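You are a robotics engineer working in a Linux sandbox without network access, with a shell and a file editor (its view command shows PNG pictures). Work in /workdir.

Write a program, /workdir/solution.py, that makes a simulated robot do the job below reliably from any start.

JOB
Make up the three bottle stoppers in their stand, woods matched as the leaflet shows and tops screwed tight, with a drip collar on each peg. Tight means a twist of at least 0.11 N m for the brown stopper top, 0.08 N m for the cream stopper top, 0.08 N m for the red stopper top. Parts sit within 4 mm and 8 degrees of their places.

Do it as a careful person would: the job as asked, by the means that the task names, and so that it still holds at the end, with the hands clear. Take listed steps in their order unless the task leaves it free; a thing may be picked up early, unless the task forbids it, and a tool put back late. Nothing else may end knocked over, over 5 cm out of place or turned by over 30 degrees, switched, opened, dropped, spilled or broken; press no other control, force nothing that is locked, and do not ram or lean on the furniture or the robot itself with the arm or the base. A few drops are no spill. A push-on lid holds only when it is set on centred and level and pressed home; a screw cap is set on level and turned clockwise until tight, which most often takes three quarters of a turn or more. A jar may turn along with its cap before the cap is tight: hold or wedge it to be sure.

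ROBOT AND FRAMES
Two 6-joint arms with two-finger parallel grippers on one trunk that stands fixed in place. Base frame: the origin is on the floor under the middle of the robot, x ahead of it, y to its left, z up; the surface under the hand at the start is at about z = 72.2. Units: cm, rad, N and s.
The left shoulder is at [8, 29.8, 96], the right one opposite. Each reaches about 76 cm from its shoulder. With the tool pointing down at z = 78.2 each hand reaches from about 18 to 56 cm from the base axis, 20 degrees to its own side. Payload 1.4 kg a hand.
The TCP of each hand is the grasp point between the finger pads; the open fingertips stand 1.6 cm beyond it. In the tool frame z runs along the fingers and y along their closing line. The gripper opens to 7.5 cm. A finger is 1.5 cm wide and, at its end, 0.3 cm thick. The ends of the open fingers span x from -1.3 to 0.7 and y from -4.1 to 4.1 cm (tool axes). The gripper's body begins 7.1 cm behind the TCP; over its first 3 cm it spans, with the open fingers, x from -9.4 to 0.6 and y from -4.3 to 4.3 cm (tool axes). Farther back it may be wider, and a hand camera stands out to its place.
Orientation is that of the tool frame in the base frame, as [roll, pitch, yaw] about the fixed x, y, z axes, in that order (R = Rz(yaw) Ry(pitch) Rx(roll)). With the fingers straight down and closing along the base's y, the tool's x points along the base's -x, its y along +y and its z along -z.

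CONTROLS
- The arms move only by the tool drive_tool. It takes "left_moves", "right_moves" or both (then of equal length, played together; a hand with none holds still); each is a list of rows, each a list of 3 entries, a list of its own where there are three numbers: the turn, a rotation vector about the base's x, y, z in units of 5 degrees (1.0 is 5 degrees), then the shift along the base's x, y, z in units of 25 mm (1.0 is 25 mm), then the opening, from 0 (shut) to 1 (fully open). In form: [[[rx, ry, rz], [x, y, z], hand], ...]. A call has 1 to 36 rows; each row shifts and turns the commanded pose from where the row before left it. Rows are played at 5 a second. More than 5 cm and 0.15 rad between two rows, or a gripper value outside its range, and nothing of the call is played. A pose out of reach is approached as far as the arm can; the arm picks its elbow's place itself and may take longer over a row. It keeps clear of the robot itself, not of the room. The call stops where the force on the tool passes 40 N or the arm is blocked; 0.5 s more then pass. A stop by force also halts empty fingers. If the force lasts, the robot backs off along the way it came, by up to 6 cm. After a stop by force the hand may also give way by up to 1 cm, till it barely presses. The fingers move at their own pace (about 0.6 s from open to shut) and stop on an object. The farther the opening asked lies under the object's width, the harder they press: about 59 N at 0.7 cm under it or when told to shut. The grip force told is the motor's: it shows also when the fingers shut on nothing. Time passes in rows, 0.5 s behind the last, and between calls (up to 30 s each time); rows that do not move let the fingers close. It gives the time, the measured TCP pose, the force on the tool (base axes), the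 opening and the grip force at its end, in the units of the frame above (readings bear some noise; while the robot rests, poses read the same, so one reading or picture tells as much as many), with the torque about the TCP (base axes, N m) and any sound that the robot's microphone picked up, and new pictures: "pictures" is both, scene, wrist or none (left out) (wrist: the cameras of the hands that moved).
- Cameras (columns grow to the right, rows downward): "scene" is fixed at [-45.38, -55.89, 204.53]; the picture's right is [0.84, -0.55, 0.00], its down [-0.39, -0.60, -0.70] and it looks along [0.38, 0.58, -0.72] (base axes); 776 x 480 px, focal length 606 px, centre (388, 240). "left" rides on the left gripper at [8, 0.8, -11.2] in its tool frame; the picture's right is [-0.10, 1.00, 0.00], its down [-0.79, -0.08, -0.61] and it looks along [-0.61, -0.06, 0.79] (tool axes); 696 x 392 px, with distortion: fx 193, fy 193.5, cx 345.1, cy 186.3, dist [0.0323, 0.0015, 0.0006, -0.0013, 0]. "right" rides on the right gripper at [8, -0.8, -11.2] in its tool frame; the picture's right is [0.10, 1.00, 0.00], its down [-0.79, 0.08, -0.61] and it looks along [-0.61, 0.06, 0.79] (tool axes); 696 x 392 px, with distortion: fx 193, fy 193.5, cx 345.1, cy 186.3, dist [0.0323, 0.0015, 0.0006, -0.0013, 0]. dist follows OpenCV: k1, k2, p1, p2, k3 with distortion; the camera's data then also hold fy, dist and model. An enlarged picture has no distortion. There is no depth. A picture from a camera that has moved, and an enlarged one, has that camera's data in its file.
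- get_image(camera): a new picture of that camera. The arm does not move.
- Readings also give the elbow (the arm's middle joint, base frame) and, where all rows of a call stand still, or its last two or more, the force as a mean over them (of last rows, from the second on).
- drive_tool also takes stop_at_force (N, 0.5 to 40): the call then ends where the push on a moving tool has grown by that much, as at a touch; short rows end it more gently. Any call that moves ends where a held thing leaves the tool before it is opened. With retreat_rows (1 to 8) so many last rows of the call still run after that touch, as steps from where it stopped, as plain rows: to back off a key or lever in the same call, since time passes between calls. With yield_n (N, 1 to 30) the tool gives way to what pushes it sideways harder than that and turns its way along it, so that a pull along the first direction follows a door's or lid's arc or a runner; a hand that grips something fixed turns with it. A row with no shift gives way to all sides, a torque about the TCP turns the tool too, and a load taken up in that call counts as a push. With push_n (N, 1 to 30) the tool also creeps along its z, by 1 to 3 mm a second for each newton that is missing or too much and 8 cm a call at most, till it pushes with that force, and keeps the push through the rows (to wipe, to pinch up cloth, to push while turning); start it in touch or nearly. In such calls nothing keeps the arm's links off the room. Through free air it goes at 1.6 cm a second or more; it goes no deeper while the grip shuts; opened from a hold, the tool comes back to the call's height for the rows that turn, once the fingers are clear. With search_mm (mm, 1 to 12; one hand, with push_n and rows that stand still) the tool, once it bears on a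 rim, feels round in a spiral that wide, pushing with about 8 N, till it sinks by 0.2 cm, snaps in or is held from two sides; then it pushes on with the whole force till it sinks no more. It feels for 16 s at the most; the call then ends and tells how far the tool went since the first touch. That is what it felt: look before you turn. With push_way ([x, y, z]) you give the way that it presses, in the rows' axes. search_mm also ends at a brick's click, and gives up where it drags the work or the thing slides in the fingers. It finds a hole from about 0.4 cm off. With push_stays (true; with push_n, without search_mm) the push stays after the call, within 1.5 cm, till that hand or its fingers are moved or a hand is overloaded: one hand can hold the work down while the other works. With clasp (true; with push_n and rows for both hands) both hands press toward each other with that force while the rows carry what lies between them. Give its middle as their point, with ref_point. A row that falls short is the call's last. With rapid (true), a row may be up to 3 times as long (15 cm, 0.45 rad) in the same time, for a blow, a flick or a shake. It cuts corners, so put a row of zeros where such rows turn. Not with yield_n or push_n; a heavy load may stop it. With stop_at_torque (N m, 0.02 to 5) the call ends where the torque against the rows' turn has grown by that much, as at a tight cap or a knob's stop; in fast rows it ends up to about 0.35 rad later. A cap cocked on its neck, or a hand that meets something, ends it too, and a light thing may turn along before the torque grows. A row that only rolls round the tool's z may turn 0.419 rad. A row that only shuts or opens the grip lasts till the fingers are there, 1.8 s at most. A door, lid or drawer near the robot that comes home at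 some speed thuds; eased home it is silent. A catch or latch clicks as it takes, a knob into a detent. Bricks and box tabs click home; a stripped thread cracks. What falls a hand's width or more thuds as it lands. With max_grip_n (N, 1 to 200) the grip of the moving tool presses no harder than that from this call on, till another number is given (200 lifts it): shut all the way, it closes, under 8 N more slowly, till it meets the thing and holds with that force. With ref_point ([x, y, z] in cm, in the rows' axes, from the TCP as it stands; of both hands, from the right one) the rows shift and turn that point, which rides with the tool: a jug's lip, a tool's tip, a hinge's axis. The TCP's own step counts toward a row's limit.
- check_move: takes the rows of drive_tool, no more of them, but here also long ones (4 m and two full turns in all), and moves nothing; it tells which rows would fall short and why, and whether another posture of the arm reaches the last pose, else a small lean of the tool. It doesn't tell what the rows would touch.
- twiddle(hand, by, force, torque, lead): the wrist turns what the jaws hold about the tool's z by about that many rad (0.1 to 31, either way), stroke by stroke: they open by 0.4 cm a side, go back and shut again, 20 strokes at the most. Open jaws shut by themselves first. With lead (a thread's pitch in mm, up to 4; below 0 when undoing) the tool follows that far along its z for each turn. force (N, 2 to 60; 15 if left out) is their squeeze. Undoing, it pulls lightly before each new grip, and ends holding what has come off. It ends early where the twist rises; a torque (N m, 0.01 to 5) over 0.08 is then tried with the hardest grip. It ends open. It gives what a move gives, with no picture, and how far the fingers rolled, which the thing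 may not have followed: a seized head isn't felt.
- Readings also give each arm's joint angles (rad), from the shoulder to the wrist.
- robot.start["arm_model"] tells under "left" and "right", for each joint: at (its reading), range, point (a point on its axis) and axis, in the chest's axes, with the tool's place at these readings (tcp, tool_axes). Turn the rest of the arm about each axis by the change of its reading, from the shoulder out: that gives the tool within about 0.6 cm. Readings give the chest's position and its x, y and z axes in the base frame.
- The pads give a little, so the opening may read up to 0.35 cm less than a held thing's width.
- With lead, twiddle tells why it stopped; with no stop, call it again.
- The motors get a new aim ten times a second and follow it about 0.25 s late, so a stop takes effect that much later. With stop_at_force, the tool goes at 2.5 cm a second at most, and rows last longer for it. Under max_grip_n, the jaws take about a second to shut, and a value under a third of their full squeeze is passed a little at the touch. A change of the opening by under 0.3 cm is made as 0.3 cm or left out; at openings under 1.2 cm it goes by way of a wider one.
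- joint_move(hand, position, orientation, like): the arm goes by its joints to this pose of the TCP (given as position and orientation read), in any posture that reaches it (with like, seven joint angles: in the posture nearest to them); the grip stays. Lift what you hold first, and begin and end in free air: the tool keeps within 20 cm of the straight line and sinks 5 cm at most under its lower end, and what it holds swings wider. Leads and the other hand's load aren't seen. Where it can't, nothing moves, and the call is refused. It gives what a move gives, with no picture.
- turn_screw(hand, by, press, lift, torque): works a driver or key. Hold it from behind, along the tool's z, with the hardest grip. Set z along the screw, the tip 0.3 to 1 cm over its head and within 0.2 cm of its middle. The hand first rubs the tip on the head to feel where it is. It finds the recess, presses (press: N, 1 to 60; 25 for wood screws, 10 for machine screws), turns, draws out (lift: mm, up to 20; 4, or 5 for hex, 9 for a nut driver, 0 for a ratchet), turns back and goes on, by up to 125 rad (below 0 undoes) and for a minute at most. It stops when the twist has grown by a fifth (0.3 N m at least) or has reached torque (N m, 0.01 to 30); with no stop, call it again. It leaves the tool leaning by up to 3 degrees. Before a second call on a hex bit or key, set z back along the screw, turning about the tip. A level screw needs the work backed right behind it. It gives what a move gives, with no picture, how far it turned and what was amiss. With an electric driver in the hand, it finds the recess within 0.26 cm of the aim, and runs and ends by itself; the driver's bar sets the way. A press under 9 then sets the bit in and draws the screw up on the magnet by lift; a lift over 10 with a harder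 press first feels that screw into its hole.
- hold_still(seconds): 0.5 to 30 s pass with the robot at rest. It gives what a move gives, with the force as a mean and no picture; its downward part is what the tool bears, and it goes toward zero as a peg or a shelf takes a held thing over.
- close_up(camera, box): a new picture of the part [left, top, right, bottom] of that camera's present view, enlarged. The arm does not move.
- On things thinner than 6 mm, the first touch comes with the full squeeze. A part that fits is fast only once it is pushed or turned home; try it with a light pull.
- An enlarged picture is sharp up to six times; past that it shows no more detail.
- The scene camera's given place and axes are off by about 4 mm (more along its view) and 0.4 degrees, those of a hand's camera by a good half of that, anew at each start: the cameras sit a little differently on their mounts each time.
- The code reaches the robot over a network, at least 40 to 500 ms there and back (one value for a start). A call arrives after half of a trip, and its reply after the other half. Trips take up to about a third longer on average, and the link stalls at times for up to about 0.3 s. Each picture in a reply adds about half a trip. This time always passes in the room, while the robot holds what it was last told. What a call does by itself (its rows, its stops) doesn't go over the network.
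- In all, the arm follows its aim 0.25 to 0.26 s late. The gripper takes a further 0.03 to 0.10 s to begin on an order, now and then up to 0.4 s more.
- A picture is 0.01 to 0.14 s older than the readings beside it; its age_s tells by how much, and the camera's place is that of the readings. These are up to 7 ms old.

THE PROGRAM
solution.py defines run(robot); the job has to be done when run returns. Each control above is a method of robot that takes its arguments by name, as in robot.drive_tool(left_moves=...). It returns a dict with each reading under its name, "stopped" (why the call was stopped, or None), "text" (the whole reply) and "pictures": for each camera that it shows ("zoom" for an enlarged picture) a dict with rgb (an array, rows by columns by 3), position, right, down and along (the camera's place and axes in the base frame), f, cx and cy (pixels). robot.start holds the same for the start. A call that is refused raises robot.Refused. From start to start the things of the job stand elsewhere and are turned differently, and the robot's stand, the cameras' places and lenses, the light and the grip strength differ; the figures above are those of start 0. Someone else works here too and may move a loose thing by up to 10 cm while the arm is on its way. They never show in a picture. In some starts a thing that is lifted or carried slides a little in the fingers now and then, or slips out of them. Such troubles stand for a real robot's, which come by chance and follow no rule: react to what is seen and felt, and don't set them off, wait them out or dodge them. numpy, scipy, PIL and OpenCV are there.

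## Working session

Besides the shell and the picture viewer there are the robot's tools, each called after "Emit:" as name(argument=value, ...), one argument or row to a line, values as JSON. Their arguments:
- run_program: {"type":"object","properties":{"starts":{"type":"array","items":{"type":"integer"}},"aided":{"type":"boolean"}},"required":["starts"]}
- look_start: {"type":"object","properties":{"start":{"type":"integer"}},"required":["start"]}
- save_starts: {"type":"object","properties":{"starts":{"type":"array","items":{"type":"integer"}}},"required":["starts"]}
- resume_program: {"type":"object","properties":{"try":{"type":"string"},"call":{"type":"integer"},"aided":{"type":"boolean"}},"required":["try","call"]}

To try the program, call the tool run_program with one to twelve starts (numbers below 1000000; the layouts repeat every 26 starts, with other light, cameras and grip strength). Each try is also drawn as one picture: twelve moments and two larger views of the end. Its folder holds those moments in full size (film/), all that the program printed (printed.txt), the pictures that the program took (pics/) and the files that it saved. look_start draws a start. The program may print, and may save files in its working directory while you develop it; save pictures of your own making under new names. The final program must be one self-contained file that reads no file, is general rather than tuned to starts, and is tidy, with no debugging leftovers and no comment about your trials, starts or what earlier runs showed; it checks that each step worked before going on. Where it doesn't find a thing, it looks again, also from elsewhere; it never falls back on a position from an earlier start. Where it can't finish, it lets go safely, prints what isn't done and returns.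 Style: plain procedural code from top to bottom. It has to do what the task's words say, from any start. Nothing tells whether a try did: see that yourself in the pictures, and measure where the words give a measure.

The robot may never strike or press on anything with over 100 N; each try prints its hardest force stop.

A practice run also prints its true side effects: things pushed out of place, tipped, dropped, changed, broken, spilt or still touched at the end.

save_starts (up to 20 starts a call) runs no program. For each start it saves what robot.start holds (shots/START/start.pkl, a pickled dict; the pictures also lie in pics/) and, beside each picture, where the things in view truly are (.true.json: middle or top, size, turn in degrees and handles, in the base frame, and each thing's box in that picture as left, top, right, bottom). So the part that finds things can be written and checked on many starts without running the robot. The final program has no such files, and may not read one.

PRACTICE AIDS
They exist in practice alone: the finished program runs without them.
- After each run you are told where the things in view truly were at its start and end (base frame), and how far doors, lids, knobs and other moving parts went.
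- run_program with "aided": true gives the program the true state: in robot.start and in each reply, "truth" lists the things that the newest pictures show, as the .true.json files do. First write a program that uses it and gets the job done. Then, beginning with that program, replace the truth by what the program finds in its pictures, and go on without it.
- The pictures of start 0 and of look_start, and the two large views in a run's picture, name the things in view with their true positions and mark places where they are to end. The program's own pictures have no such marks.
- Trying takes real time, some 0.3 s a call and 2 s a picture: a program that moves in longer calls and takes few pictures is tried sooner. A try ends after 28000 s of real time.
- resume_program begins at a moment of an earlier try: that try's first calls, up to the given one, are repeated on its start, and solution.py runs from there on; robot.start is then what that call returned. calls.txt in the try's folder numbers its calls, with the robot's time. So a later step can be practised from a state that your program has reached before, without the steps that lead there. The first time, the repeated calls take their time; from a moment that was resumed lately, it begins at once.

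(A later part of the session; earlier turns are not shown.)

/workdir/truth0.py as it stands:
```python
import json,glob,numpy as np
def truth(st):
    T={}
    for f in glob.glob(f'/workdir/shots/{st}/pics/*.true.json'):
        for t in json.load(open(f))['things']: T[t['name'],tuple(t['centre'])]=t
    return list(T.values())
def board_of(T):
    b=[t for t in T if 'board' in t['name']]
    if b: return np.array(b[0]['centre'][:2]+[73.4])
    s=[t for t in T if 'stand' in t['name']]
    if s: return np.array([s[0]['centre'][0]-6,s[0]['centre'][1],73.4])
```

```bash
cd /workdir && cat src/c_search.py src/d_motion.py
```

```text
# ---------------------------------------------------------------- finding the parts

# The ways that each shape may lie: the tilt of its axis, and into how many headings that is split.
POSTURES = {'cone': ((0, 1), (64, 30), (77, 30), (91, 30)), 'ring': ((0, 1), (36, 10), (65, 12), (90, 16)),
            'collar': ((0, 1), (26, 10), (60, 12), (90, 16)), 'red top': ((0, 1), (80, 14), (105, 14), (180, 1)),
            'brown top': ((0, 1), (72, 18), (100, 18)), 'cream top': ((0, 1), (70, 14), (90, 18), (110, 14))}

# The woods and the steel against the grey board: logarithms of red to green, green to blue and brightness.
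COLOURS = {'red': (0.72, 0.18, -0.45), 'brown': (0.3, 0.2, -0.57), 'cream': (0.06, 0.11, 0.35), 'steel': (0.03, 0.0, -0.2)}
COLOUR_SPREADS = {'red': (0.13, 0.1, 0.2), 'brown': (0.06, 0.08, 0.2), 'cream': (0.04, 0.05, 0.22), 'steel': (0.06, 0.07, 0.4)}
KIT = [('cone', 'steel')] * 3 + [('collar', 'red')] * 2 + [(shape, wood) for wood in ('brown', 'cream', 'red')
                                                           for shape in ('ring', wood + ' top')]


def pegs():
    return [('peg', on_stand(y, STAND[1][2])) for y in PEGS.values()]


def gradients(view, blur):
    """The products of a picture's gradients across and down, relative to its brightness."""
    if blur not in view['gradients']:
        soft = cv2.GaussianBlur(view['smooth'], (0, 0), blur)
        gain = 100 / (50 + soft.mean(2, keepdims=True)) * math.hypot(blur, 1.1) / 8
        across, down = cv2.Sobel(soft, -1, 1, 0) * gain, cv2.Sobel(soft, -1, 0, 1) * gain
        view['gradients'][blur] = np.dstack([(across * across).sum(2), (across * down).sum(2), (down * down).sum(2)])
    return view['gradients'][blur]


def search_on_table(score, centre, spread):
    """The x, y and turn within the spread round a centre that get the best score."""
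    draws = np.random.default_rng(0).uniform(-1, 1, (9000, 3))
    trials = centre + draws * spread
    for count, shrink in ((12, 0.1), (6, 0.03), (3, 0.01)):
        best = trials[np.argsort(-score(trials))[:count]]
        trials = (best[:, None] + draws[:150] * spread * shrink).reshape(-1, 3)
    scores = score(trials)
    return trials[scores.argmax()], scores.max()


def find_leaflet(views):
    """Finds the leaflet's easel as the white sheet behind the board."""
    rim = [(way, z) for way in (-1, 1) for z in np.arange(1, 20, 2.0) / 15 - 1] + [(y, -1) for y in np.arange(-0.95, 1, 0.1)]
    inner, outer = [np.array([(0, y * (21.06 + out), 15 + z * (15 + out)) for y, z in rim]) for out in (-0.5, 0.5)]
    views = [view for view in views if in_picture(view, np.array([[27, y, 1.0] for y in range(-20, 21, 5)])).sum() > 2]

    def frames(trials):
        return trials * (1, 1, 0) + (TABLE + 0.63) * UP, about_z(trials[..., 2]) @ about_y(LEAFLET_LEAN)

    def score(trials):
        places, axes = frames(trials)
        total = np.zeros(len(trials))
        for view in views:
            pixels = [project(view, places[:, None] + points @ np.swapaxes(axes, 1, 2)) for points in (inner, outer)]
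            white, beside = [sample(view['smooth'], p)[..., 2] for p in pixels]
            free = in_frame(view, pixels[0]) & in_frame(view, pixels[1])
            total += (np.clip((white - beside) / (white + beside + 40), -0.15, 0.15) * free).sum(1)
        return total

    best, merit = search_on_table(score, np.array([26.0, 0, 0]), np.array([9, 22, 0.45]))
    dev_log('leaflet', best, merit, len(views))  #dev
    if merit > 3:
        world['leaflet'] = frames(best)


def busy_pixels(view, known):
    """Where a picture shows edges that no known thing accounts for, and where it can't tell."""
    tensor = gradients(view, 0.7)
    busy = np.clip(np.sqrt(tensor[..., 0] + tensor[..., 2]) / 8 - 0.6, 0, 1)
    edges = visible_edges(view, np.vstack([BOARD_EDGES, stand_edges(), box_edges(RACK, 1.0, True),
                                           placed_edges(box_edges(STAND, 1.0, True), world['stand'])]))
    for a, b in zip(*[np.int32(np.rint(project(view, edges[:, :3] + way * edges[:, 3:6]))) for way in (-0.55, 0.55)]):
        cv2.line(busy, a, b, 0, 5)
    covered = view['blocked'].copy()
    solids = [pose[0] + skin(shape) @ pose[1].T for shape, pose in known]
    if world['leaflet'] is not None:
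        sheet = np.array([(0, y, z) for y in np.linspace(-21.3, 21.3, 9) for z in (-0.9, 5, 10, 15)])
        solids.append(world['leaflet'][0] + sheet @ world['leaflet'][1].T)
    for points in solids:
        ahead = points[unit(points - view['eye'][0]) @ view['eye'][1][:, 2] > 0.3]
        if len(ahead) > 2:
            cv2.fillConvexPoly(covered, cv2.convexHull(np.int32(np.rint(project(view, ahead)))), 255)
    busy[cv2.dilate(covered, np.ones((7, 7), np.uint8)) > 0] = 0
    return busy, covered


def busy_spots(views, known):
    """Places on the board and the table where the pictures agree on something lying or standing, the surest first."""
    grid = np.stack(np.meshgrid(np.arange(-18.5, 32, 0.25), np.arange(-52, 58, 0.25), [0.0], indexing='ij'), -1)[:, :, 0]
    grid[..., 2] = surface_height(grid)
    total, weight = np.zeros((2, 3) + grid.shape[:2])
    for view in views:
        busy, covered = busy_pixels(view, known)
        for level, height in enumerate((1.3, 3.5, 6.3)):
            points = grid + height * UP
            pixels, far = project(view, points), np.linalg.norm(points - view['eye'][0], axis=-1)
            seen = np.float32(in_sight(view, points) & (far < 55) & (sample(covered, pixels) == 0))
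            shown = cv2.GaussianBlur(seen, (0, 0), 5)
            density = cv2.GaussianBlur(sample(busy, pixels) * seen, (0, 0), 5) / (shown + 0.01) * 25 / far
            trust = shown ** 3 * (25 / far) ** 2
            total[level] += trust * np.log(1 + density / 0.02)
            weight[level] += trust
    low, half_way, high = total / (weight + 0.2)
    vote = np.float32(np.maximum(low, 1.1 * np.minimum(half_way, high)))
    vote -= 0.8 * np.maximum(*[cv2.morphologyEx(vote, cv2.MORPH_OPEN, np.ones(line, np.uint8)) for line in ((1, 99), (99, 1))])
    world['vote'] = vote  #dev
    peaks = (vote == cv2.dilate(vote, np.ones((13, 13), np.uint8))) & (vote > 0.5)
    return list(grid[peaks][np.argsort(-vote[peaks])] + 1.4 * UP)


def best_views(views, point, count):
    """The sharpest pictures of a place, each from another side."""
    around = point + np.array([[0, 0, 0], [2, 0, 0], [-2, 0, 0], [0, 2, 0], [0, -2, 0], [0, 0, 3]])
    merits = [in_sight(view, around).mean() ** 3 * view['focal'][0] / np.linalg.norm(view['eye'][0] - point) for view in views]
    chosen = []
    for i in np.argsort(merits)[::-1]:
        if merits[i] > 1 and all(np.linalg.norm(views[i]['eye'][0] - other['eye'][0]) > 2 for other in chosen):
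            chosen.append(views[i])
    return chosen[:count]


def likely_poses(shape, spot, views, count):
    """The resting poses round a spot in which a shape lays its edges on the strongest gradients, with their scores."""
    axes = np.array([about_z(2 * math.pi * i / ways) @ about_y(math.radians(tilt))
                     for tilt, ways in POSTURES[shape] for i in range(ways)])
    half = axes[:, :, 2] * length(shape) / 2
    reach_out = 3.0 if shape == 'cone' else 2.0
    steps = np.array([(x, y, 0.0) for x in np.arange(-reach_out, reach_out + 0.1, 0.4)
                      for y in np.arange(-reach_out, reach_out + 0.1, 0.4) if math.hypot(x, y) < reach_out + 0.2])
    hull = skin(shape)[::2] @ np.swapaxes(axes, 1, 2) - half[:, None]
    centres = spot * (1, 1, 0) + steps + np.zeros((len(axes), 1, 1))
    centres[..., 2] = (surface_height(centres[:, :, None] + hull[:, None], 0.3) - hull[:, None, :, 2]).max(-1)
    usual = np.median(centres, 1)
    scores = np.zeros(centres.shape[:2])
    for view in views:
        points, tangents, shown = outline(shape, (usual - half, axes), view['eye'][0])
        which = np.nonzero(shown & in_sight(view, points) & (np.arange(shown.shape[1]) % 2 == 0))
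        pixels, normals = edge_normals(view, points[which], tangents[which])
        shifts = project(view, centres) - project(view, usual)[:, None]
        blur = float(np.clip(round(0.13 * view['focal'][0] / np.linalg.norm(view['eye'][0] - spot)), 1, 8))
        tensor = sample(gradients(view, blur), np.float32(pixels)[:, None] + np.float32(shifts)[which[0]])
        x, y = np.float32(normals.T)[:, :, None]
        across = tensor[..., 0] * x * x + 2 * tensor[..., 1] * x * y + tensor[..., 2] * y * y
        strength = np.sqrt(np.maximum(3 * across - 2 * (tensor[..., 0] + tensor[..., 2]), 0))
        scores += np.float32(which[0] == np.arange(len(axes))[:, None]) @ (strength / (strength + 7) - 0.3)
    best = []
    for i in np.argsort(-scores.max(1)):
        if len(best) < count and all(angle_between(axes[i, :, 2], pose[1][:, 2]) > 40 for _, pose in best):
            best.append((scores[i].max(), (centres[i, scores[i].argmax()] - half[i], axes[i])))
    return best


def colour_of(shape, pose, views):
    """The colour of a part's outer faces that look up, against the board's grey."""
    corners = np.array(PROFILES[shape], float)
    steps = np.roll(corners, -1, 0) - corners
    angles = np.arange(16) * math.pi / 8
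    faces = [(corner + step * share, unit(step[::-1] * (1, -1))) for corner, step in zip(corners, steps)
             for share in (0.35, 0.65) if step[1] >= 0 and np.linalg.norm(step) > 0.5]
    points = pose[0] + np.vstack([round_axis(*place, angles) for place, _ in faces]) @ pose[1].T
    normals = np.vstack([round_axis(*normal, angles) for _, normal in faces]) @ pose[1].T
    colours = []
    for view in views:
        good = ((unit(view['eye'][0] - points) * normals).sum(1) > 0.35) & in_sight(view, points)
        good &= normals[:, 2] > min(0.4, normals[good, 2].max(initial=0) - 0.1)
        if good.sum() > 4 and board_grey(view) is not None:
            red, green, blue = np.log((np.median(sample(view['smooth'], project(view, points[good])), 0) + 3)
                                      / board_grey(view))
            colours.append((red - green, green - blue, (red + green + blue) / 3))
    return np.median(colours, 0) if colours else None


def colour_miss(colour, wood):
    return 3.0 if colour is None else float(np.linalg.norm((colour - COLOURS[wood]) / COLOUR_SPREADS[wood]))


LOOSE = np.diag([0.5, 0.5, 0.3, 0.2, 0.2, 0.2]) ** 2


def candidates(views, wanted, known, spots):
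    """Fitted parts of the wanted kinds at the spots, the most convincing first."""
    found = []
    for spot in spots:
        near = best_views(views, spot, 4)
        guesses = [(score, shape, pose) for shape in sorted({shape for shape, _ in wanted})
                   for score, pose in likely_poses(shape, spot, near, 3)] if len(near) > 1 else []
        for score, shape, pose in guesses:
            if score <= max(0.0, 0.25 * max(guess[0] for guess in guesses)):
                continue
            pose, share, count = fit_part(shape, pose, near, LOOSE, others=known)
            colour = colour_of(shape, pose, near)
            for wood in {wood for kind, wood in wanted if kind == shape}:
                found.append(dict(shape=shape, wood=wood, pose=pose, share=share, count=count, colour=colour, score=score,
                                  merit=share - 0.07 * max(0.0, colour_miss(colour, wood) - 2)))
    return sorted(found, key=lambda part: -part['merit'])
# ---------------------------------------------------------------- keeping clear

# Balls that fill a finger: height along the tool, radius, and places along the tool's x.
FINGER = [(1.45, 0.15, (0.55, 0.1, -0.4)), (0.8, 0.22, (0.5, -0.3, -1.05)), (0.0, 0.28, (0.45, -0.6, -1.7)),
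          (-1.0, 0.38, (0.35, -0.7, -1.7, -2.6)), (-2.0, 0.6, (0.1, -1.2, -2.4, -3.4)),
          (-3.3, 0.85, (-0.1, -1.8, -3.5, -5.2)), (-5.1, 1.2, (-0.5, -2.8, -5.0, -6.8, -8.4))]
PALM = ([(x, y, -7.8, 1.3) for x in (0, -2.7, -5.4, -8.1) for y in (-4.8, -2.4, 0, 2.4, 4.8)]
        + [(-4.4, 0, -11.5, 3.0), (-4.4, 0, -16.6, 4.0), (-4.4, 0, -22.0, 4.5), (2, 0, -12, 1.5), (5.5, 0, -12.5, 1.5)])


def hand_balls(hand, opening):
    """Rows of centre and radius, in tool axes, of balls that fill a hand."""
    fingers = [(x, side * (opening / 2 + r), z, r) for z, r, xs in FINGER for x in xs for side in (-1, 1)]
    return np.array(fingers + PALM + [(9, 0.8 * SIDE[hand], -12.5, 1.9)])


def part_balls(shape, pose):
    """Small balls round the skin of a part that has the given pose."""
    points = [r * direction(a, 90) + z * UP for r, z in PROFILES[shape] if r > 0 for a in range(0, 360, 45)]
    return np.c_[pose[0] + np.array(points) @ pose[1].T, np.zeros(len(points))]


def gaps(poses, balls, skip=()):
    """For each pose, the least gap from the balls to the surfaces below and to everything else."""
    points = poses[0][..., None, :] + balls[:, :3] @ np.swapaxes(poses[1], -1, -2)
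    radii = balls[:, 3]
    local = (points - world['stand'][0]) @ world['stand'][1]
    below = np.minimum(points[..., 2] - TABLE, box_distance(points, BOARD))
    below = np.minimum(below, np.where((np.abs(local[..., :2]) < STAND[1][:2]).all(-1), local[..., 2] - STAND[1][2], 9))
    beside = np.minimum(box_distance(points, RACK), box_distance(local, (STAND[0], STAND[1] - 0.6 * UP)))
    things = [('peg', on_stand(y, STAND[1][2]), 0) for name, y in PEGS.items() if name not in skip]
    things += [(part['shape'], part['pose'], part['doubt']) for part in world['parts']
               if part['name'] not in skip and part['pose'] is not None]
    low, high = points.reshape(-1, 3).min(0) - 12, points.reshape(-1, 3).max(0) + 12
    for shape, pose, doubt in things:
        if (pose[0] > low).all() and (pose[0] < high).all():
            beside = np.minimum(beside, part_distance(points, shape, pose) - doubt)
    if world['leaflet'] is not None:
        beside = np.minimum(beside, box_distance((points - world['leaflet'][0]) @ world['leaflet'][1], LEAFLET))
    return (below - radii).min(-1), (beside - radii).min(-1)


def loaded_balls(hand):
    arm = arms[hand]
    balls = hand_balls(hand, max(arm['opening'], arm['width']))
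    return balls if arm['held'] is None else np.vstack([balls, part_balls(arm['held']['shape'], arm['hold'])])


# ---------------------------------------------------------------- moving

def joint_path(start, goal):
    return np.linspace(start, goal, int(np.abs(goal - start).max() / 0.06) + 2)


def route(hand, goal):
    """Joint angles that lead to the goal by way of raised poses, keeping well clear of everything."""
    arm = arms[hand]
    balls = loaded_balls(hand)
    foot = link_frames(hand, goal, arm['errors'])[0][0]

    def clear(q):
        return np.minimum(*gaps(link_frames(hand, q, arm['errors'])[-1], balls))

    def raised(q):
        pose = link_frames(hand, q, arm['errors'])[-1]
        back = unit((foot - pose[0]) * (1, 1, 0))
        lifts = [rough_joints(hand, shifted(pose, up * UP + pull * back))
                 for up, pull in ((3, 0), (6, 0), (6, 3), (10, 0), (10, 4), (14, 2), (14, 8), (20, 12))]
        return [q] + [lift for lift in lifts if joint_room(lift) > 0.02]

    def fault(a, b, ends):
        path = joint_path(a, b)
        places = link_frames(hand, path, arm['errors'])[-1][0]
        wanted = np.min([gap - 0.15 + 0.2 * np.linalg.norm((places - place) * (1.5, 1.5, 0.2), axis=1)
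                         for place, gap in ends], 0)
        return max(0.0, (np.minimum(wanted, 3.0) - clear(path)).max())

    ends = [(link_frames(hand, q, arm['errors'])[-1][0], clear(q)) for q in (arm['q'], goal)]
    ups = [(q, fault(arm['q'], q, ends)) for q in raised(arm['q'])]
    downs = [(q, fault(q, goal, ends)) for q in raised(goal)]
    ways = [(30 * (f + g) + np.abs(np.diff([arm['q'], a, b, goal], axis=0)).max(1).sum(), a, b)
            for a, f in ups for b, g in downs]
    best = (math.inf,)
    for cost, a, b in sorted(ways, key=lambda way: way[0]):
        if cost < best[0]:
            best = min(best, (cost + 30 * fault(a, b, ends), a, b), key=lambda way: way[0])
    dev_log('  route', hand, best[0]) if best[0] > 8 else None  #dev
    if best[0] > 60:
        raise Trouble('no clear way for the arm')
    return [arm['q'], best[1], best[2], goal]


def travel_to_joints(hand, goal):
    stops = route(hand, goal)
    readings = []
    for a, b in zip(stops, stops[1:]):
        if np.abs(a - b).max() > 1e-6:
            readings += list(zip(*link_frames(hand, joint_path(a, b)[1:])[-1]))
    if readings and drive(hand, readings)['stopped']:
        raise Trouble('the arm was stopped on its way')


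def travel(hand, pose):
    """Brings the TCP to a pose through free air."""
    q = reach(hand, pose)[0]
    if joint_room(q) < 0:
        raise Trouble('a pose is out of reach')
    travel_to_joints(hand, q)


def move(hand, pose, pace=0.4, **options):
    """Moves the TCP straight to a pose; the aim keeps the lead that it has over the reading."""
    arm = arms[hand]
    lead = np.clip(difference(arm['reading'], arm['aim']), -LEAD, LEAD)
    return drive(hand, [nudged(reach(hand, pose)[1], lead)], pace, **options)


LEAD = np.array([0.8, 0.8, 0.8, 0.03, 0.03, 0.03])


def settle(hand, pose, within=0.08, tries=4):
    """Works the TCP up to a pose against the joints' friction and sag."""
    arm = arms[hand]
    reading = reach(hand, pose)[1]
    for _ in range(tries):
        miss = difference(arm['reading'], reading)
        if np.linalg.norm(miss[:3]) < within and np.linalg.norm(miss[3:]) < 0.02:
            break
        lead = np.clip(difference(reading, arm['aim']) + 0.8 * miss, -2 * LEAD, 2 * LEAD)
        drive(hand, [nudged(reading, lead)], 0.4, rests=0)
        dev_log('  settle', miss[:3], '->', difference(arm['reading'], reading) * [1, 1, 1, 57, 57, 57], 'lead', lead[:3])  #dev


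def grip(hand, opening, **options):
    arms[hand]['opening'] = opening
    return drive(hand, [], **options)


STIFFNESS = np.array([8000, 8000, 8000, 1000, 1000, 1000])


def pressing(hand, pose, point, push, twist=0.0):
    """The aim under which the tool, held up at a pose, pushes (N) at a point and twists (N cm) about the upright."""
    q = reach(hand, pose)[0]
    if joint_room(q) < 0:
        raise Trouble('a pose is out of reach')
    frames = link_frames(hand, q + np.vstack([np.zeros(6), 1e-4 * np.eye(6)]), arms[hand]['errors'])[-1]
    slopes = np.array([difference((frames[0][0], frames[1][0]), (p, r)) for p, r in zip(*frames)][1:]) / 1e-4
    torques = slopes @ np.r_[push, np.cross(point - pose[0], push) + twist * UP]
    return link_frames(hand, q + torques / STIFFNESS)[-1]
```

```bash
cd /workdir && cat src/e_looking.py exp8.py dev.py build.py last.sh
```

```text
# ---------------------------------------------------------------- looking round

# For the left arm, mirrored for the right: x, y, z, heading and lean; the first in the base frame.
PARKED = (22, 48, 97, 35, 0)
FIRST_LOOKS = [(33, 17, 97, -15, 8), (30, 8, 97, -30, 5), (36, 26, 97, -25, 15), (28, 22, 101, 10, 10), (36, 6, 99, -50, 15)]
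ROUND = [(-12, 28, 19, -5, -8), (-3, 35, 18, -35, 0), (4, 27, 18, -10, 5), (3, 16, 18, 35, 10), (4, 5, 19, -25, 10),
         (-7, 6, 20, -70, 0), (-9, 18, 20, 55, 0)]


def mirrored(hand, x, y, z, heading, lean):
    return np.array([x, y * SIDE[hand], z], float), tool_axes(heading * SIDE[hand], lean)


def swing_to(hand, q):
    """Goes straight by the joints, high above everything."""
    drive(hand, list(zip(*link_frames(hand, joint_path(arms[hand]['q'], q)[1:])[-1])))


def park(hand):
    q = solve_joints(hand, mirrored(hand, *PARKED))
    if np.abs(q - arms[hand]['q']).max() > 0.1:
        (travel_to_joints if arms[hand]['sightings'] else swing_to)(hand, q)


def look(hand):
    view = photograph(hand)
    view['sighted'] = sight(view)
    return view


def find_board(hand):
    for place in FIRST_LOOKS:
        swing_to(hand, solve_joints(hand, mirrored(hand, *place)))
        view = look(hand)
        if view['sighted']:
            return view
    raise Trouble('the parts board was not found')


def look_round(hand):
    """Wide pictures of the hand's half of the board."""
    park(OTHER[hand])
    views = [] if arms[hand]['sightings'] else [find_board(hand)]
    for x, y, z, heading, lean in ROUND:
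        poses = [mirrored(hand, x, y, z, heading, lean + more) for more in range(0, 50, 5)]
        for pose in [pose for pose in poses if joint_room(reach(hand, pose)[0]) > 0.05][:1]:
            travel(hand, pose)
            views.append(look(hand))
    arms[hand]['sample view'] = views[-1]
    return views


def refresh(views):
    for view in views:
        view['eye'] = expected_eye(view['hand'], view['q'], view['given'])[0]


def viewpoints(hand):
    """Reachable poses clear of everything, each with the view that the camera would have."""
    x, y, heading, lean = np.array(list(itertools.product(range(-18, 15, 8), range(-6, 45, 8), range(-90, 91, 30),
                                                          (-12, 8, 28)))).T
    poses = np.c_[x, y * SIDE[hand], np.full(len(x), 16.0)], tool_axes(heading, lean)
    q = rough_joints(hand, poses)
    usable = (joint_room(q) > 0.1) & (np.minimum(*gaps(poses, hand_balls(hand, FULL_OPENING))) > 4)
    model = arms[hand]['sample view']
    mount = compose(inverse(model['tool']), model['eye'])
    return [(pose, angles, dict(model, eye=compose(pose, mount)))
            for pose, angles in zip(zip(poses[0][usable], poses[1][usable]), q[usable])]


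def inspect(hand, spots, times=3, enlarge=True):
    """Pictures of each spot from several sides."""
    if not spots:
        return []
    park(OTHER[hand])
    spots = np.array(spots)
    corners = spots[:, None] + np.array([[2.5, 0, 0], [-2.5, 0, 0], [0, 2.5, 0], [0, -2.5, 0], [0, 0, 4]])
    choices = viewpoints(hand)
    backs = np.array([view['eye'][0] for _, _, view in choices])[:, None] - spots
    far, backs = np.linalg.norm(backs, axis=2), unit(backs)
    worth = np.array([(in_picture(view, corners).all(1) & in_sight(view, spots + 0.5 * UP)) for _, _, view in choices])
    worth = worth * np.minimum(1, 28 / far) * (0.4 + 0.6 * backs[..., 2]) * (far < 45)
    seen, views = np.zeros(len(spots)), []
    for _ in range(3 * times):
        gains = worth * (seen < times)
        ways = np.array([np.abs(q - arms[hand]['q']).max() for _, q, _ in choices])
        best = (gains.sum(1) / (1 + 0.15 * ways)).argmax()
        if gains[best].max() < 0.15:
            break
        travel(hand, choices[best][0])
        views.append(look(hand))
        wide, zooms = views[-1], []
        for i in np.nonzero(gains[best] > 0.15)[0]:
            if enlarge and not any(in_picture(zoom, corners[i]).all() for zoom in zooms):
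                zooms.append(close_up(wide, spots[i] + UP, 5.0))
            seen[i] += 1
            worth[:, i] *= np.minimum(1, np.linalg.norm(backs[:, i] - backs[best, i], axis=1) / 0.55)
        views += zooms
    return views
def run(robot):
    begin(robot)
    truth = {}
    old = dev_call
    def note(c, a, r):
        old(c, a, r)
        for t in _dev['truth'] or []:
            for k in [k for k in truth if k[0] == t['name'] and np.linalg.norm(np.subtract(k[1], t['centre'])) < 2]: del truth[k]
            truth[t['name'], tuple(t['centre'])] = t
    globals()['dev_call'] = note
    views = look_round('left')
    measure_mount('left', views)
    arms['right'].update(foot=arms['left']['errors'][0].copy(), foot_spread=np.array([1.5,1.5,.7,.008,.008,.02])); calibrate('right')
    more = look_round('right')
    measure_mount('right', more)
    views += more
    refresh(views)
    find_leaflet(views)
    spots = busy_spots(views, pegs())[:13]
    dev_log('spots', np.array(spots)[:, :2].tolist())
    more = inspect('right', [s for s in spots if s[1] < 0]) + inspect('left', [s for s in spots if s[1] >= 0])
    refresh(views + more)
    dev_log('views', len(views), len(more))
    for a in arms.values(): a['sample view'] = dev_slim(a['sample view'])
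    dev_save('survey', dict(views=[dev_slim(v) for v in views], more=[dev_slim(v) for v in more], spots=spots, arms=arms, truth=list(truth.values())))
import pickle as _pickle, time as _time, os as _os
np.set_printoptions(precision=2, suppress=True, linewidth=220)
_dev = dict(n=0, time=0, truth=None, t0=_time.time(), quiet=False, offline=False)
def dev_log(*a):
    s = ' '.join(str(np.round(x, 2)) if isinstance(x, (float, np.floating)) else str(x) for x in a)
    if _dev['offline']:
        if not _dev['quiet']: print(s)
        return
    with open('log.txt', 'a') as f: f.write(f"[{_dev['n']} {_dev['time']:.0f}s] {s}\n")
def dev_call(control, arguments, reply):
    _dev['n'] += 1
    _dev['time'] = reply.get('time', _dev['time'])
    if reply.get('truth'): _dev['truth'] = reply['truth']
    extra = [l for l in reply['text'].split('\n') if not l.startswith(('time', 'left', 'right', 'chest', 'pictures', 'truth')) and 'times; it has' not in l and not l.startswith('taken') and l.strip()]
    if reply['stopped'] or extra: dev_log('  call', control, {k: v for k, v in arguments.items() if 'moves' not in k and k != 'pictures'}, 'STOPPED' if reply['stopped'] else '', '|'.join(extra)[:300])
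def dev_slim(view):
    return {k: (cv2.imencode('.png', v)[1] if k in ('rgb', 'blocked') else v) for k, v in view.items() if k not in ('smooth', 'gradients')}
def dev_fat(view):
    v = dict(view); v['rgb'] = cv2.imdecode(v['rgb'], -1); v['blocked'] = cv2.imdecode(v['blocked'], -1)
    v['smooth'] = cv2.GaussianBlur(v['rgb'].astype(np.float32), (0, 0), 0.8); v['gradients'] = {}; return v
def dev_save(name, obj):
    _pickle.dump(obj, open(name + '.pkl', 'wb'))

class _Offline:
    class Refused(Exception): pass
    def __init__(self, start): self.start = start
def dev_offline(start=0):
    _dev['offline'] = True
    begin(_Offline(_pickle.load(open(f'/workdir/shots/{start}/start.pkl', 'rb'))))
def dev_truth(hand=None, show=True):
    """truth in the board frame"""
    out = []
    for t in _dev['truth'] or []:
        if 'board' in t['name']: _dev['board'] = np.array(t['centre'][:2] + [73.4])
    for t in _dev['truth'] or []:
        out.append(dict(t, c=np.array(t['centre']) - _dev['board']))
    return out
def dev_near(point, radius=6):
    return '; '.join(f"{t['name'].split()[0]} {t['name'].split()[-1]} {t['c']} y{t['yaw']:.0f} t{t['tilt']}" for t in dev_truth() if np.linalg.norm((t['c'] - point)[:2]) < radius and 'board' not in t['name'] or 'stand' in t['name'])
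def dev_state(name):
    dev_save(name + '_%d' % _dev['n'], dict(arms=arms, world={k: ([dev_slim(x) for x in v] if k == 'views' else v) for k, v in world.items() if k != 'robot'}, n=_dev['n'], board=_dev.get('board')))
def dev_resume(robot, path):
    d = _pickle.load(open(path, 'rb'))
    begin(robot); arms.update(d['arms']); world.update(d.get('world', {})); _dev['n'] = d.get('n', 0); _dev['board'] = d.get('board')
    if 'world' in d: world['views'] = [dev_fat(v) for v in world['views']]
    old = {h: arms[h]['reading'] for h in arms}
    take_readings(robot.start)
    for h in arms:
        off = difference(old[h], arms[h]['reading'])
        if np.abs(off).max() > 0.3: arms[h]['aim'] = arms[h]['reading']; dev_log('resume differs', h, off)
    return d

def dev_force(hand, r): return np.r_[r[hand+'_ft_force'], r[hand+'_ft_torque']]
def gp(axis_point, heading, lean, pad=1.0):
    R = tool_axes(heading, lean)
    return axis_point - pad*R[:, 2], R
def true_of(name):
    return [t for t in dev_truth() if name in t['name']]
def dev_servo(hand, goal, within=0.06, tries=6):
    arm = arms[hand]
    for i in range(tries):
        miss = goal[0] - tool_pose(hand)[0]
        if np.linalg.norm(miss[:2]) < within and abs(miss[2]) < 0.2: break
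        if abs(miss[2]) < 0.12: miss[2] = 0
        drive(hand, [shifted(arm['aim'], 0.8*miss)], 0.4, rests=0)
    dev_log('  servo', i, goal[0] - tool_pose(hand)[0])

def dev_survey(path):
    """load a survey offline"""
    d = _pickle.load(open(path, 'rb')); dev_offline(0); arms.update(d['arms'])
    views = [dev_fat(v) for v in d['views'] + d.get('more', [])]; _dev['spots'] = d.get('spots')
    for v in views:
        half = v['width']/2
        for side in (-1, 1):
            c = [(x, side*(half+out), z) for x, z, th in ((0.9, 1.8, 0.5), (-0.7, 1.8, 0.5), (0.9, -4.5, 2.6), (0.9, -6.0, 2.6), (-9.4, -4.2, 1.0)) for out in (-0.05, th)]
            e = compose(inverse(v['reading']), v['given'])
            cv2.fillConvexPoly(v['blocked'], cv2.convexHull(np.round(project(v, np.array(c), e)).astype(np.int32)), 255)
    _dev['truth'] = d['truth']
    return views
def dev_draw(items, views, name='m', size=200, cols=8):
    """items: (shape, pose, label); one row of crops for each"""
    rows = []
    for shape, pose, label in items:
        c = middle(shape, pose); crops = []
        good = [v for v in views if in_picture(v, c[None])[0]]
        good.sort(key=lambda v: np.linalg.norm(v['eye'][0]-c)/v['focal'][0])
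        for v in good[:cols]:
            px = project(v, c); rad = (length(shape)/2+1.6)*np.abs(project(v, c+0.1*np.eye(3))-px).max()/0.1
            k = size/2/rad; M = np.array([[k, 0, size/2-k*px[0]], [0, k, size/2-k*px[1]]])
            im = cv2.warpAffine(v['rgb'], M, (size, size), flags=cv2.INTER_CUBIC)
            P, T, s = outline(shape, pose, v['eye'][0]); s &= in_sight(v, P)
            for p in project(v, P[s]): cv2.circle(im, tuple(np.round((M@np.r_[p, 1])*16).astype(int)), 10 if size < 300 else 16, (0, 255, 0), -1, cv2.LINE_AA, 4)
            crops.append(im)
        crops += [np.zeros((size, size, 3), np.uint8)]*(cols-len(crops))
        row = np.hstack(crops); cv2.putText(row, label, (2, 12), 0, 0.42, (0, 255, 255)); rows.append(row)
    cv2.imwrite(f'/workdir/v/{name}.png', np.vstack(rows)[..., ::-1])
import sys, glob, re
final = '--final' in sys.argv
extra = [a for a in sys.argv[1:] if not a.startswith('--')]
text = '\n\n'.join(open(f).read().rstrip('\n') + '\n' for f in sorted(glob.glob('src/*.py')))
if final:
    text = ''.join(l for l in text.splitlines(True) if not l.rstrip().endswith('#dev'))
    text = re.sub(r'\n{4,}', '\n\n\n', text)
else:
    text += '\n\n' + open('dev.py').read()
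open('core.py', 'w').write(text)
for f in extra:
    text += '\n\n' + open(f).read()
open('solution.py', 'w').write(text)
compile(text, 'solution.py', 'exec')
import ast, builtins, symtable, collections
names = collections.Counter(n.name for n in ast.parse(text).body if isinstance(n, ast.FunctionDef))
for n, c in names.items():
    if c > 1: print('DUPLICATE', n)
top = symtable.symtable(text, 's', 'exec')
known = {s.get_name() for s in top.get_symbols() if s.is_assigned() or s.is_imported() or s.is_namespace()} | set(dir(builtins))
used = set()
def walk(t):
    for s in t.get_symbols():
        if s.is_global() and s.is_referenced():
            used.add(s.get_name())
            if s.get_name() not in known: print('UNDEFINED', s.get_name(), 'in', t.get_name())
        if t is not top and s.is_local() and s.get_name() in names and not t.get_name().startswith('dev'): print('shadows', s.get_name(), 'in', t.get_name())
    for c in t.get_children(): walk(c)
walk(top)
if final: print('unused', sorted(n for n in known - set(dir(builtins)) - used if n != 'run'))
d=$(ls -d /workdir/runs/* | tail -1); date; echo $d; grep -v "${1:-sight\|settle}" $d/log.txt | sed 's/; walnut stand \[6.  0.  3.3\] y-90 t0//' | cut -c1-${2:-330}; ls $d | grep pkl | tr '\n' ' '
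```

```bash
cd /workdir; cat t2.py t6.py lay.py; python lay.py | cut -c1-260 | head -90
```

```text
from core import *
import core,sys,glob,pickle
def shape_of(t):
    n=t['name'].split()
    return {'cone':'cone','ring':'ring','collar':'collar','top':n[0]+' top'}.get(n[-1])
def from_truth(t,views):
    shape=shape_of(t); best=None
    near=best_views(views,t['c'],4)
    for h in (range(0,360,30) if t['tilt'] else [0]):
        R=about_z(np.radians(t['yaw']+h))@about_y(np.radians(t['tilt']))
        r=fit_part(shape,(t['c']-R[:,2]*length(shape)/2,R),near,np.diag([.5,.5,.3,.2,.2,.2])**2)
        if best is None or r[1]>best[1]: best=r
    return best
if __name__=='__main__':
  pts={s:[] for s in PROFILES}; items={s:[] for s in PROFILES}
  for f in sorted(glob.glob('runs/017_*/survey.pkl')):
    views=dev_survey(f); zooms=[dev_fat(v) for v in pickle.load(open(f,'rb'))['zooms']]
    for t in dev_truth():
        shape=shape_of(t)
        if not shape: continue
        pose=from_truth(t,views)[0]
        for v in zooms:
            c=middle(shape,pose)
            if np.abs(project(v,c)-(348,196)).max()>150 or not in_sight(v,c[None])[0]: continue
            ray=unit(c-v['eye'][0])
            D=np.zeros((6,6)); D[:3,:3]=0.15**2*np.eye(3)-0.13**2*np.outer(ray,ray); D[3:,3:]=np.eye(3)*0.01**2
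            p,share,n=fit_part(shape,pose,[v],D,spans=(.25,.15,.1,.1))
            items[shape].append((p,v,share))
            P,T,s=outline(shape,p,v['eye'][0]); s&=in_sight(v,P); P,T=P[s],T[s]
            px,nn=edge_normals(v,P,T)
            across=((project(v,P+1e-3*np.eye(3)[:,None])-px)*nn).sum(2).T/1e-3; sc=np.linalg.norm(across,axis=1)
            off,st=find_edges(v,px,nn,0.22*np.median(sc))
            Q=(P+(off/sc**2)[:,None]*across-p[0])@p[1]
            pts[shape].append(np.c_[np.hypot(Q[:,0],Q[:,1]),Q[:,2]][st>5])
  ims=[]
  for s in pts:
    if not pts[s]: continue
    k=110; im=np.full((int(8.6*k),int(2.8*k),3),255,np.uint8)
    xy=lambda r,z:(int(r*k*16+160),int((8.3-z)*k*16))
    for g in np.arange(0,8.3,0.5): cv2.line(im,xy(0,g),xy(2.7,g),(200,200,200),1,shift=4); cv2.putText(im,str(g),(int(2.45*k),int((8.3-g)*k)),0,.35,(0,0,0))
    for g in np.arange(0,2.7,0.5): cv2.line(im,xy(g,0),xy(g,8.2),(200,200,200),1,shift=4)
    for r,z in np.vstack(pts[s]): cv2.circle(im,xy(r,z),8,(200,0,0),-1,shift=4)
    cv2.polylines(im,[np.array([xy(*p) for p in PROFILES[s]])],True,(0,0,255),1,shift=4)
    ims.append(im); print(s,len(items[s]),np.round(np.median([i[2] for i in items[s]]),2))
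  cv2.imwrite('v/m.png',np.hstack(ims))
  rows=[]
  for s in pts:
    if not items[s]: continue
    side=sorted(items[s],key=lambda i:abs(unit(i[0][0]-i[1]['eye'][0])@i[0][1][:,2]))[:4]
    row=[]
    for p,v,_ in side:
        dev_draw([(s,p,s)],[v],name='tmp',size=400,cols=1); row.append(cv2.imread('v/tmp.png'))
    rows.append(np.hstack(row+[row[0]*0]*(4-len(row))))
  cv2.imwrite('v/m1.png',np.vstack(rows[:3])); cv2.imwrite('v/m2.png',np.vstack(rows[3:]))
from t2 import *
from core import _dev
import time
from multiprocessing import Pool
def one(f):
    _dev['quiet']=True
    views=dev_survey(f); t0=time.time()
    wide=None
    for v in views:
        if v['focal'][0]<260:
            track(v,(3,2,2),v['eye'],np.diag([.12]*3+[.005]*3)**2); wide=v; old=expected_eye(v['hand'],v['q'],v['given'])[0]
        else: v['eye']=compose(wide['eye'],compose(inverse(old),v['eye']))
    find_leaflet(views[:16]); t1=time.time()
    L=[t for t in dev_truth() if 'leaflet' in t['name']]
    s=f[9:-11]
    if world['leaflet'] is not None and L:
        yaw=np.radians(L[0]['yaw']+90); s+=f" leaf {(world['leaflet'][0]-L[0]['c']+9.6*about_z(yaw)[:,0])[:2]} {np.degrees(np.arctan2(world['leaflet'][1][1,0],world['leaflet'][1][0,0])-yaw):.1f}"
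    else: s+=f' leaf {world["leaflet"] is not None}'
    spots=busy_spots([v for v in views if v['focal'][0]<260],pegs())[:16]; t2=time.time()
    C=candidates(views,KIT,pegs(),spots); t3=time.time()
    T=[(shape_of(t),{'steel':'steel','wide':'red'}.get(t['name'].split()[0],t['name'].split()[0]),from_truth(t,views)) for t in dev_truth() if shape_of(t)]
    for c in C:
        c['true']=None; c['at']=None
        for i,(sh,wood,(p,_,_)) in enumerate(T):
            d=np.linalg.norm(middle(sh,p)-middle(c['shape'],c['pose'])); a=angle_between(p[1][:,2],c['pose'][1][:,2])
            if sh in('ring','collar'): a=min(a,180-a)
            if d<2.5: c['at']=i
            if sh==c['shape'] and wood==c['wood'] and d<0.4 and a<10: c['true']=i
    return f,s+f' n{len(spots)} {t1-t0:.0f} {t2-t1:.0f} {t3-t2:.0f}s',C,T
if __name__=='__main__':
    from core import _dev
    R=Pool(2).map(one,[f for f in sorted(glob.glob('runs/0[12][90]_*/survey.pkl')) if '007' not in f])
    pickle.dump(R,open('cands.pkl','wb'))
    for f,s,C,T in R:
        print(s)
        o=''
        for i,(sh,wood,fit) in enumerate(T):
            g=[c for c in C if c['true']==i]; w=[c for c in C if c['at']==i and c['true'] is None]
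            o+=f" {wood[0]}{sh.split()[-1][:3]} {100*g[0]['merit'] if g else -1:.0f}/{100*max([c['merit'] for c in w],default=0):.0f}"
        print('   ',o,'| false',[(c['shape'],c['wood'],round(100*c['merit']),c['count'],middle(c['shape'],c['pose']).round().tolist()) for c in C if c['at'] is None and c['merit']>.3][:2])
from truth0 import *
import pickle,glob
def full(st):
    T={ (t['name'],tuple(t['centre'])):t for t in truth(st)}
    for f in glob.glob(f'runs/*_start{st}/survey.pkl'):
        if '007' in f: continue
        for t in pickle.load(open(f,'rb'))['truth']:
            if not any(k[0]==t['name'] and np.linalg.norm(np.array(k[1])-t['centre'])<2.2 for k in T): T[t['name'],tuple(t['centre'])]=t
    return list(T.values())
if __name__=='__main__':
  for st in range(26):
    T=full(st); b=board_of(T)
    if b is None or st<13: print(st,len(T)); continue
    s=f'{st} B{b[0]:.1f},{b[1]:.0f} '
    for t in sorted(T,key=lambda t:(t['name'].split()[-1],t['name'])):
        n=t['name'].split(); c=np.array(t['centre'])-b
        if n[-1] in('board','stand'): continue
        k={'cone':'C','ring':n[0][0]+'R','top':n[0][0]+'T','collar':'O','leaflet':'L'}.get(n[-1],t['name'])
        s+=f"{k}({c[0]:.0f},{c[1]:.0f}"+(f",z{c[2]:.1f},t{t['tilt']}" if t['tilt'] and k not in('bT','cT') else '')+(f",y{t['yaw']:.0f}" if k=='L' else '')+') '
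    print(s)
0 14
1 14
2 14
3 14
4 13
5 14
6 13
7 14
8 12
9 13
10 14
11 13
12 14
13 B47.5,4 O(-6,-6) O(10,-35) C(-6,19) C(16,35) C(15,27) L(36,6,y-78) bR(-11,25) cR(-1,35) rR(-2,28) bT(-10,-36) cT(-10,-27) rT(-6,-19) 
14 B47.5,-6 O(-11,-23) O(-16,-12) C(2,34) C(-11,37) C(-7,26) L(36,-2,y-83) plywood offcut(-62,66) bR(-13,25) cR(2,29) rR(11,30) bT(19,4) cT(4,-25) rT(5,-33) 
15 B47.5,4 O(-16,-23) O(13,-32) C(-14,30) C(17,30) C(13,20) L(33,9,y-80) bR(-9,38) cR(-5,29) rR(-12,26) bT(-10,-12) cT(8,-26) rT(-3,7) 
16 B42.5,4 O(-10,-20) O(14,-24) C(4,29) C(10,26) C(-14,39) L(32,-6,y-93) bR(-11,34) cR(-13,27) rR(10,35) bT(-12,-37) cT(-13,-7) rT(-12,5) 
17 B47.5,4 O(-17,-19,z0.7,t25) O(8,-38) C(8,27) C(-12,39) C(20,28,z0.0,t76) L(36,6,y-74) bR(7,37) cR(17,19,z0.4,t38) rR(-5,26) bT(-14,-8) cT(7,-24) rT(-8,-40) 
18 B42.5,4 O(14,-8) O(-5,-37) C(16,26) C(7,17,z2.1,t63) C(15,35,z1.2,t70) L(37,-4,y-102) bR(7,29) cR(-13,35) rR(5,34) bT(11,-21) cT(-12,0) rT(-6,-4) 
19 B47.5,-1 O(-7,-39) O(17,-22,z0.7,t25) C(-14,38) C(-12,23) C(9,27) L(36,-0,y-103) bR(18,24,z0.3,t90) cR(-0,37) rR(7,37) bT(6,-26) cT(13,-15) rT(-3,-28) 
20 B42.5,9 O(7,-30) O(-5,-24) C(-10,37) C(-14,30) C(1,39) L(33,2,y-94) bR(15,26) cR(1,28) rR(7,28) bT(11,-21) cT(21,-7) rT(15,-14) 
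21 B42.5,-11 O(-10,-40) O(-15,-24) C(-6,33) C(-12,30) C(6,26) bR(3,34) cR(-13,20) rR(15,30) bT(-10,-8) cT(-9,-27) rT(13,-26) 
22 B47.5,4 O(-9,-37) O(-6,-1) C(-15,25) C(1,26) C(1,19) L(35,-2,y-92) bR(-8,28) cR(-0,35) rR(-11,34) bT(-2,-23) cT(-13,-7) rT(25,-25,z0.5,t87) 
23 B47.5,4 O(-16,1) O(16,-29) C(15,24) C(-15,28) C(8,28) L(34,-0,y-109) bR(-8,28) cR(-5,39) rR(0,28) bT(-6,1) cT(4,-39) rT(-4,-42,z0.8,t109) 
24 B42.5,-1 O(17,-24,z0.8,t27) O(-12,-31) C(1,39) C(-2,26) C(19,29,z0.0,t76) L(34,5,y-106) bR(-8,36) cR(8,29) rR(-13,36) bT(-7,-48) cT(9,-34) rT(-4,-31) 
25 B52.5,-1 O(6,-32) O(-6,-40) C(0,31) C(-12,38) C(11,25) L(35,-4,y-81) plywood offcut(-62,66) bR(-9,28) cR(17,22,z0.4,t36) rR(-1,36) bT(-5,-25) cT(20,-12) rT(-13,-10) 
```

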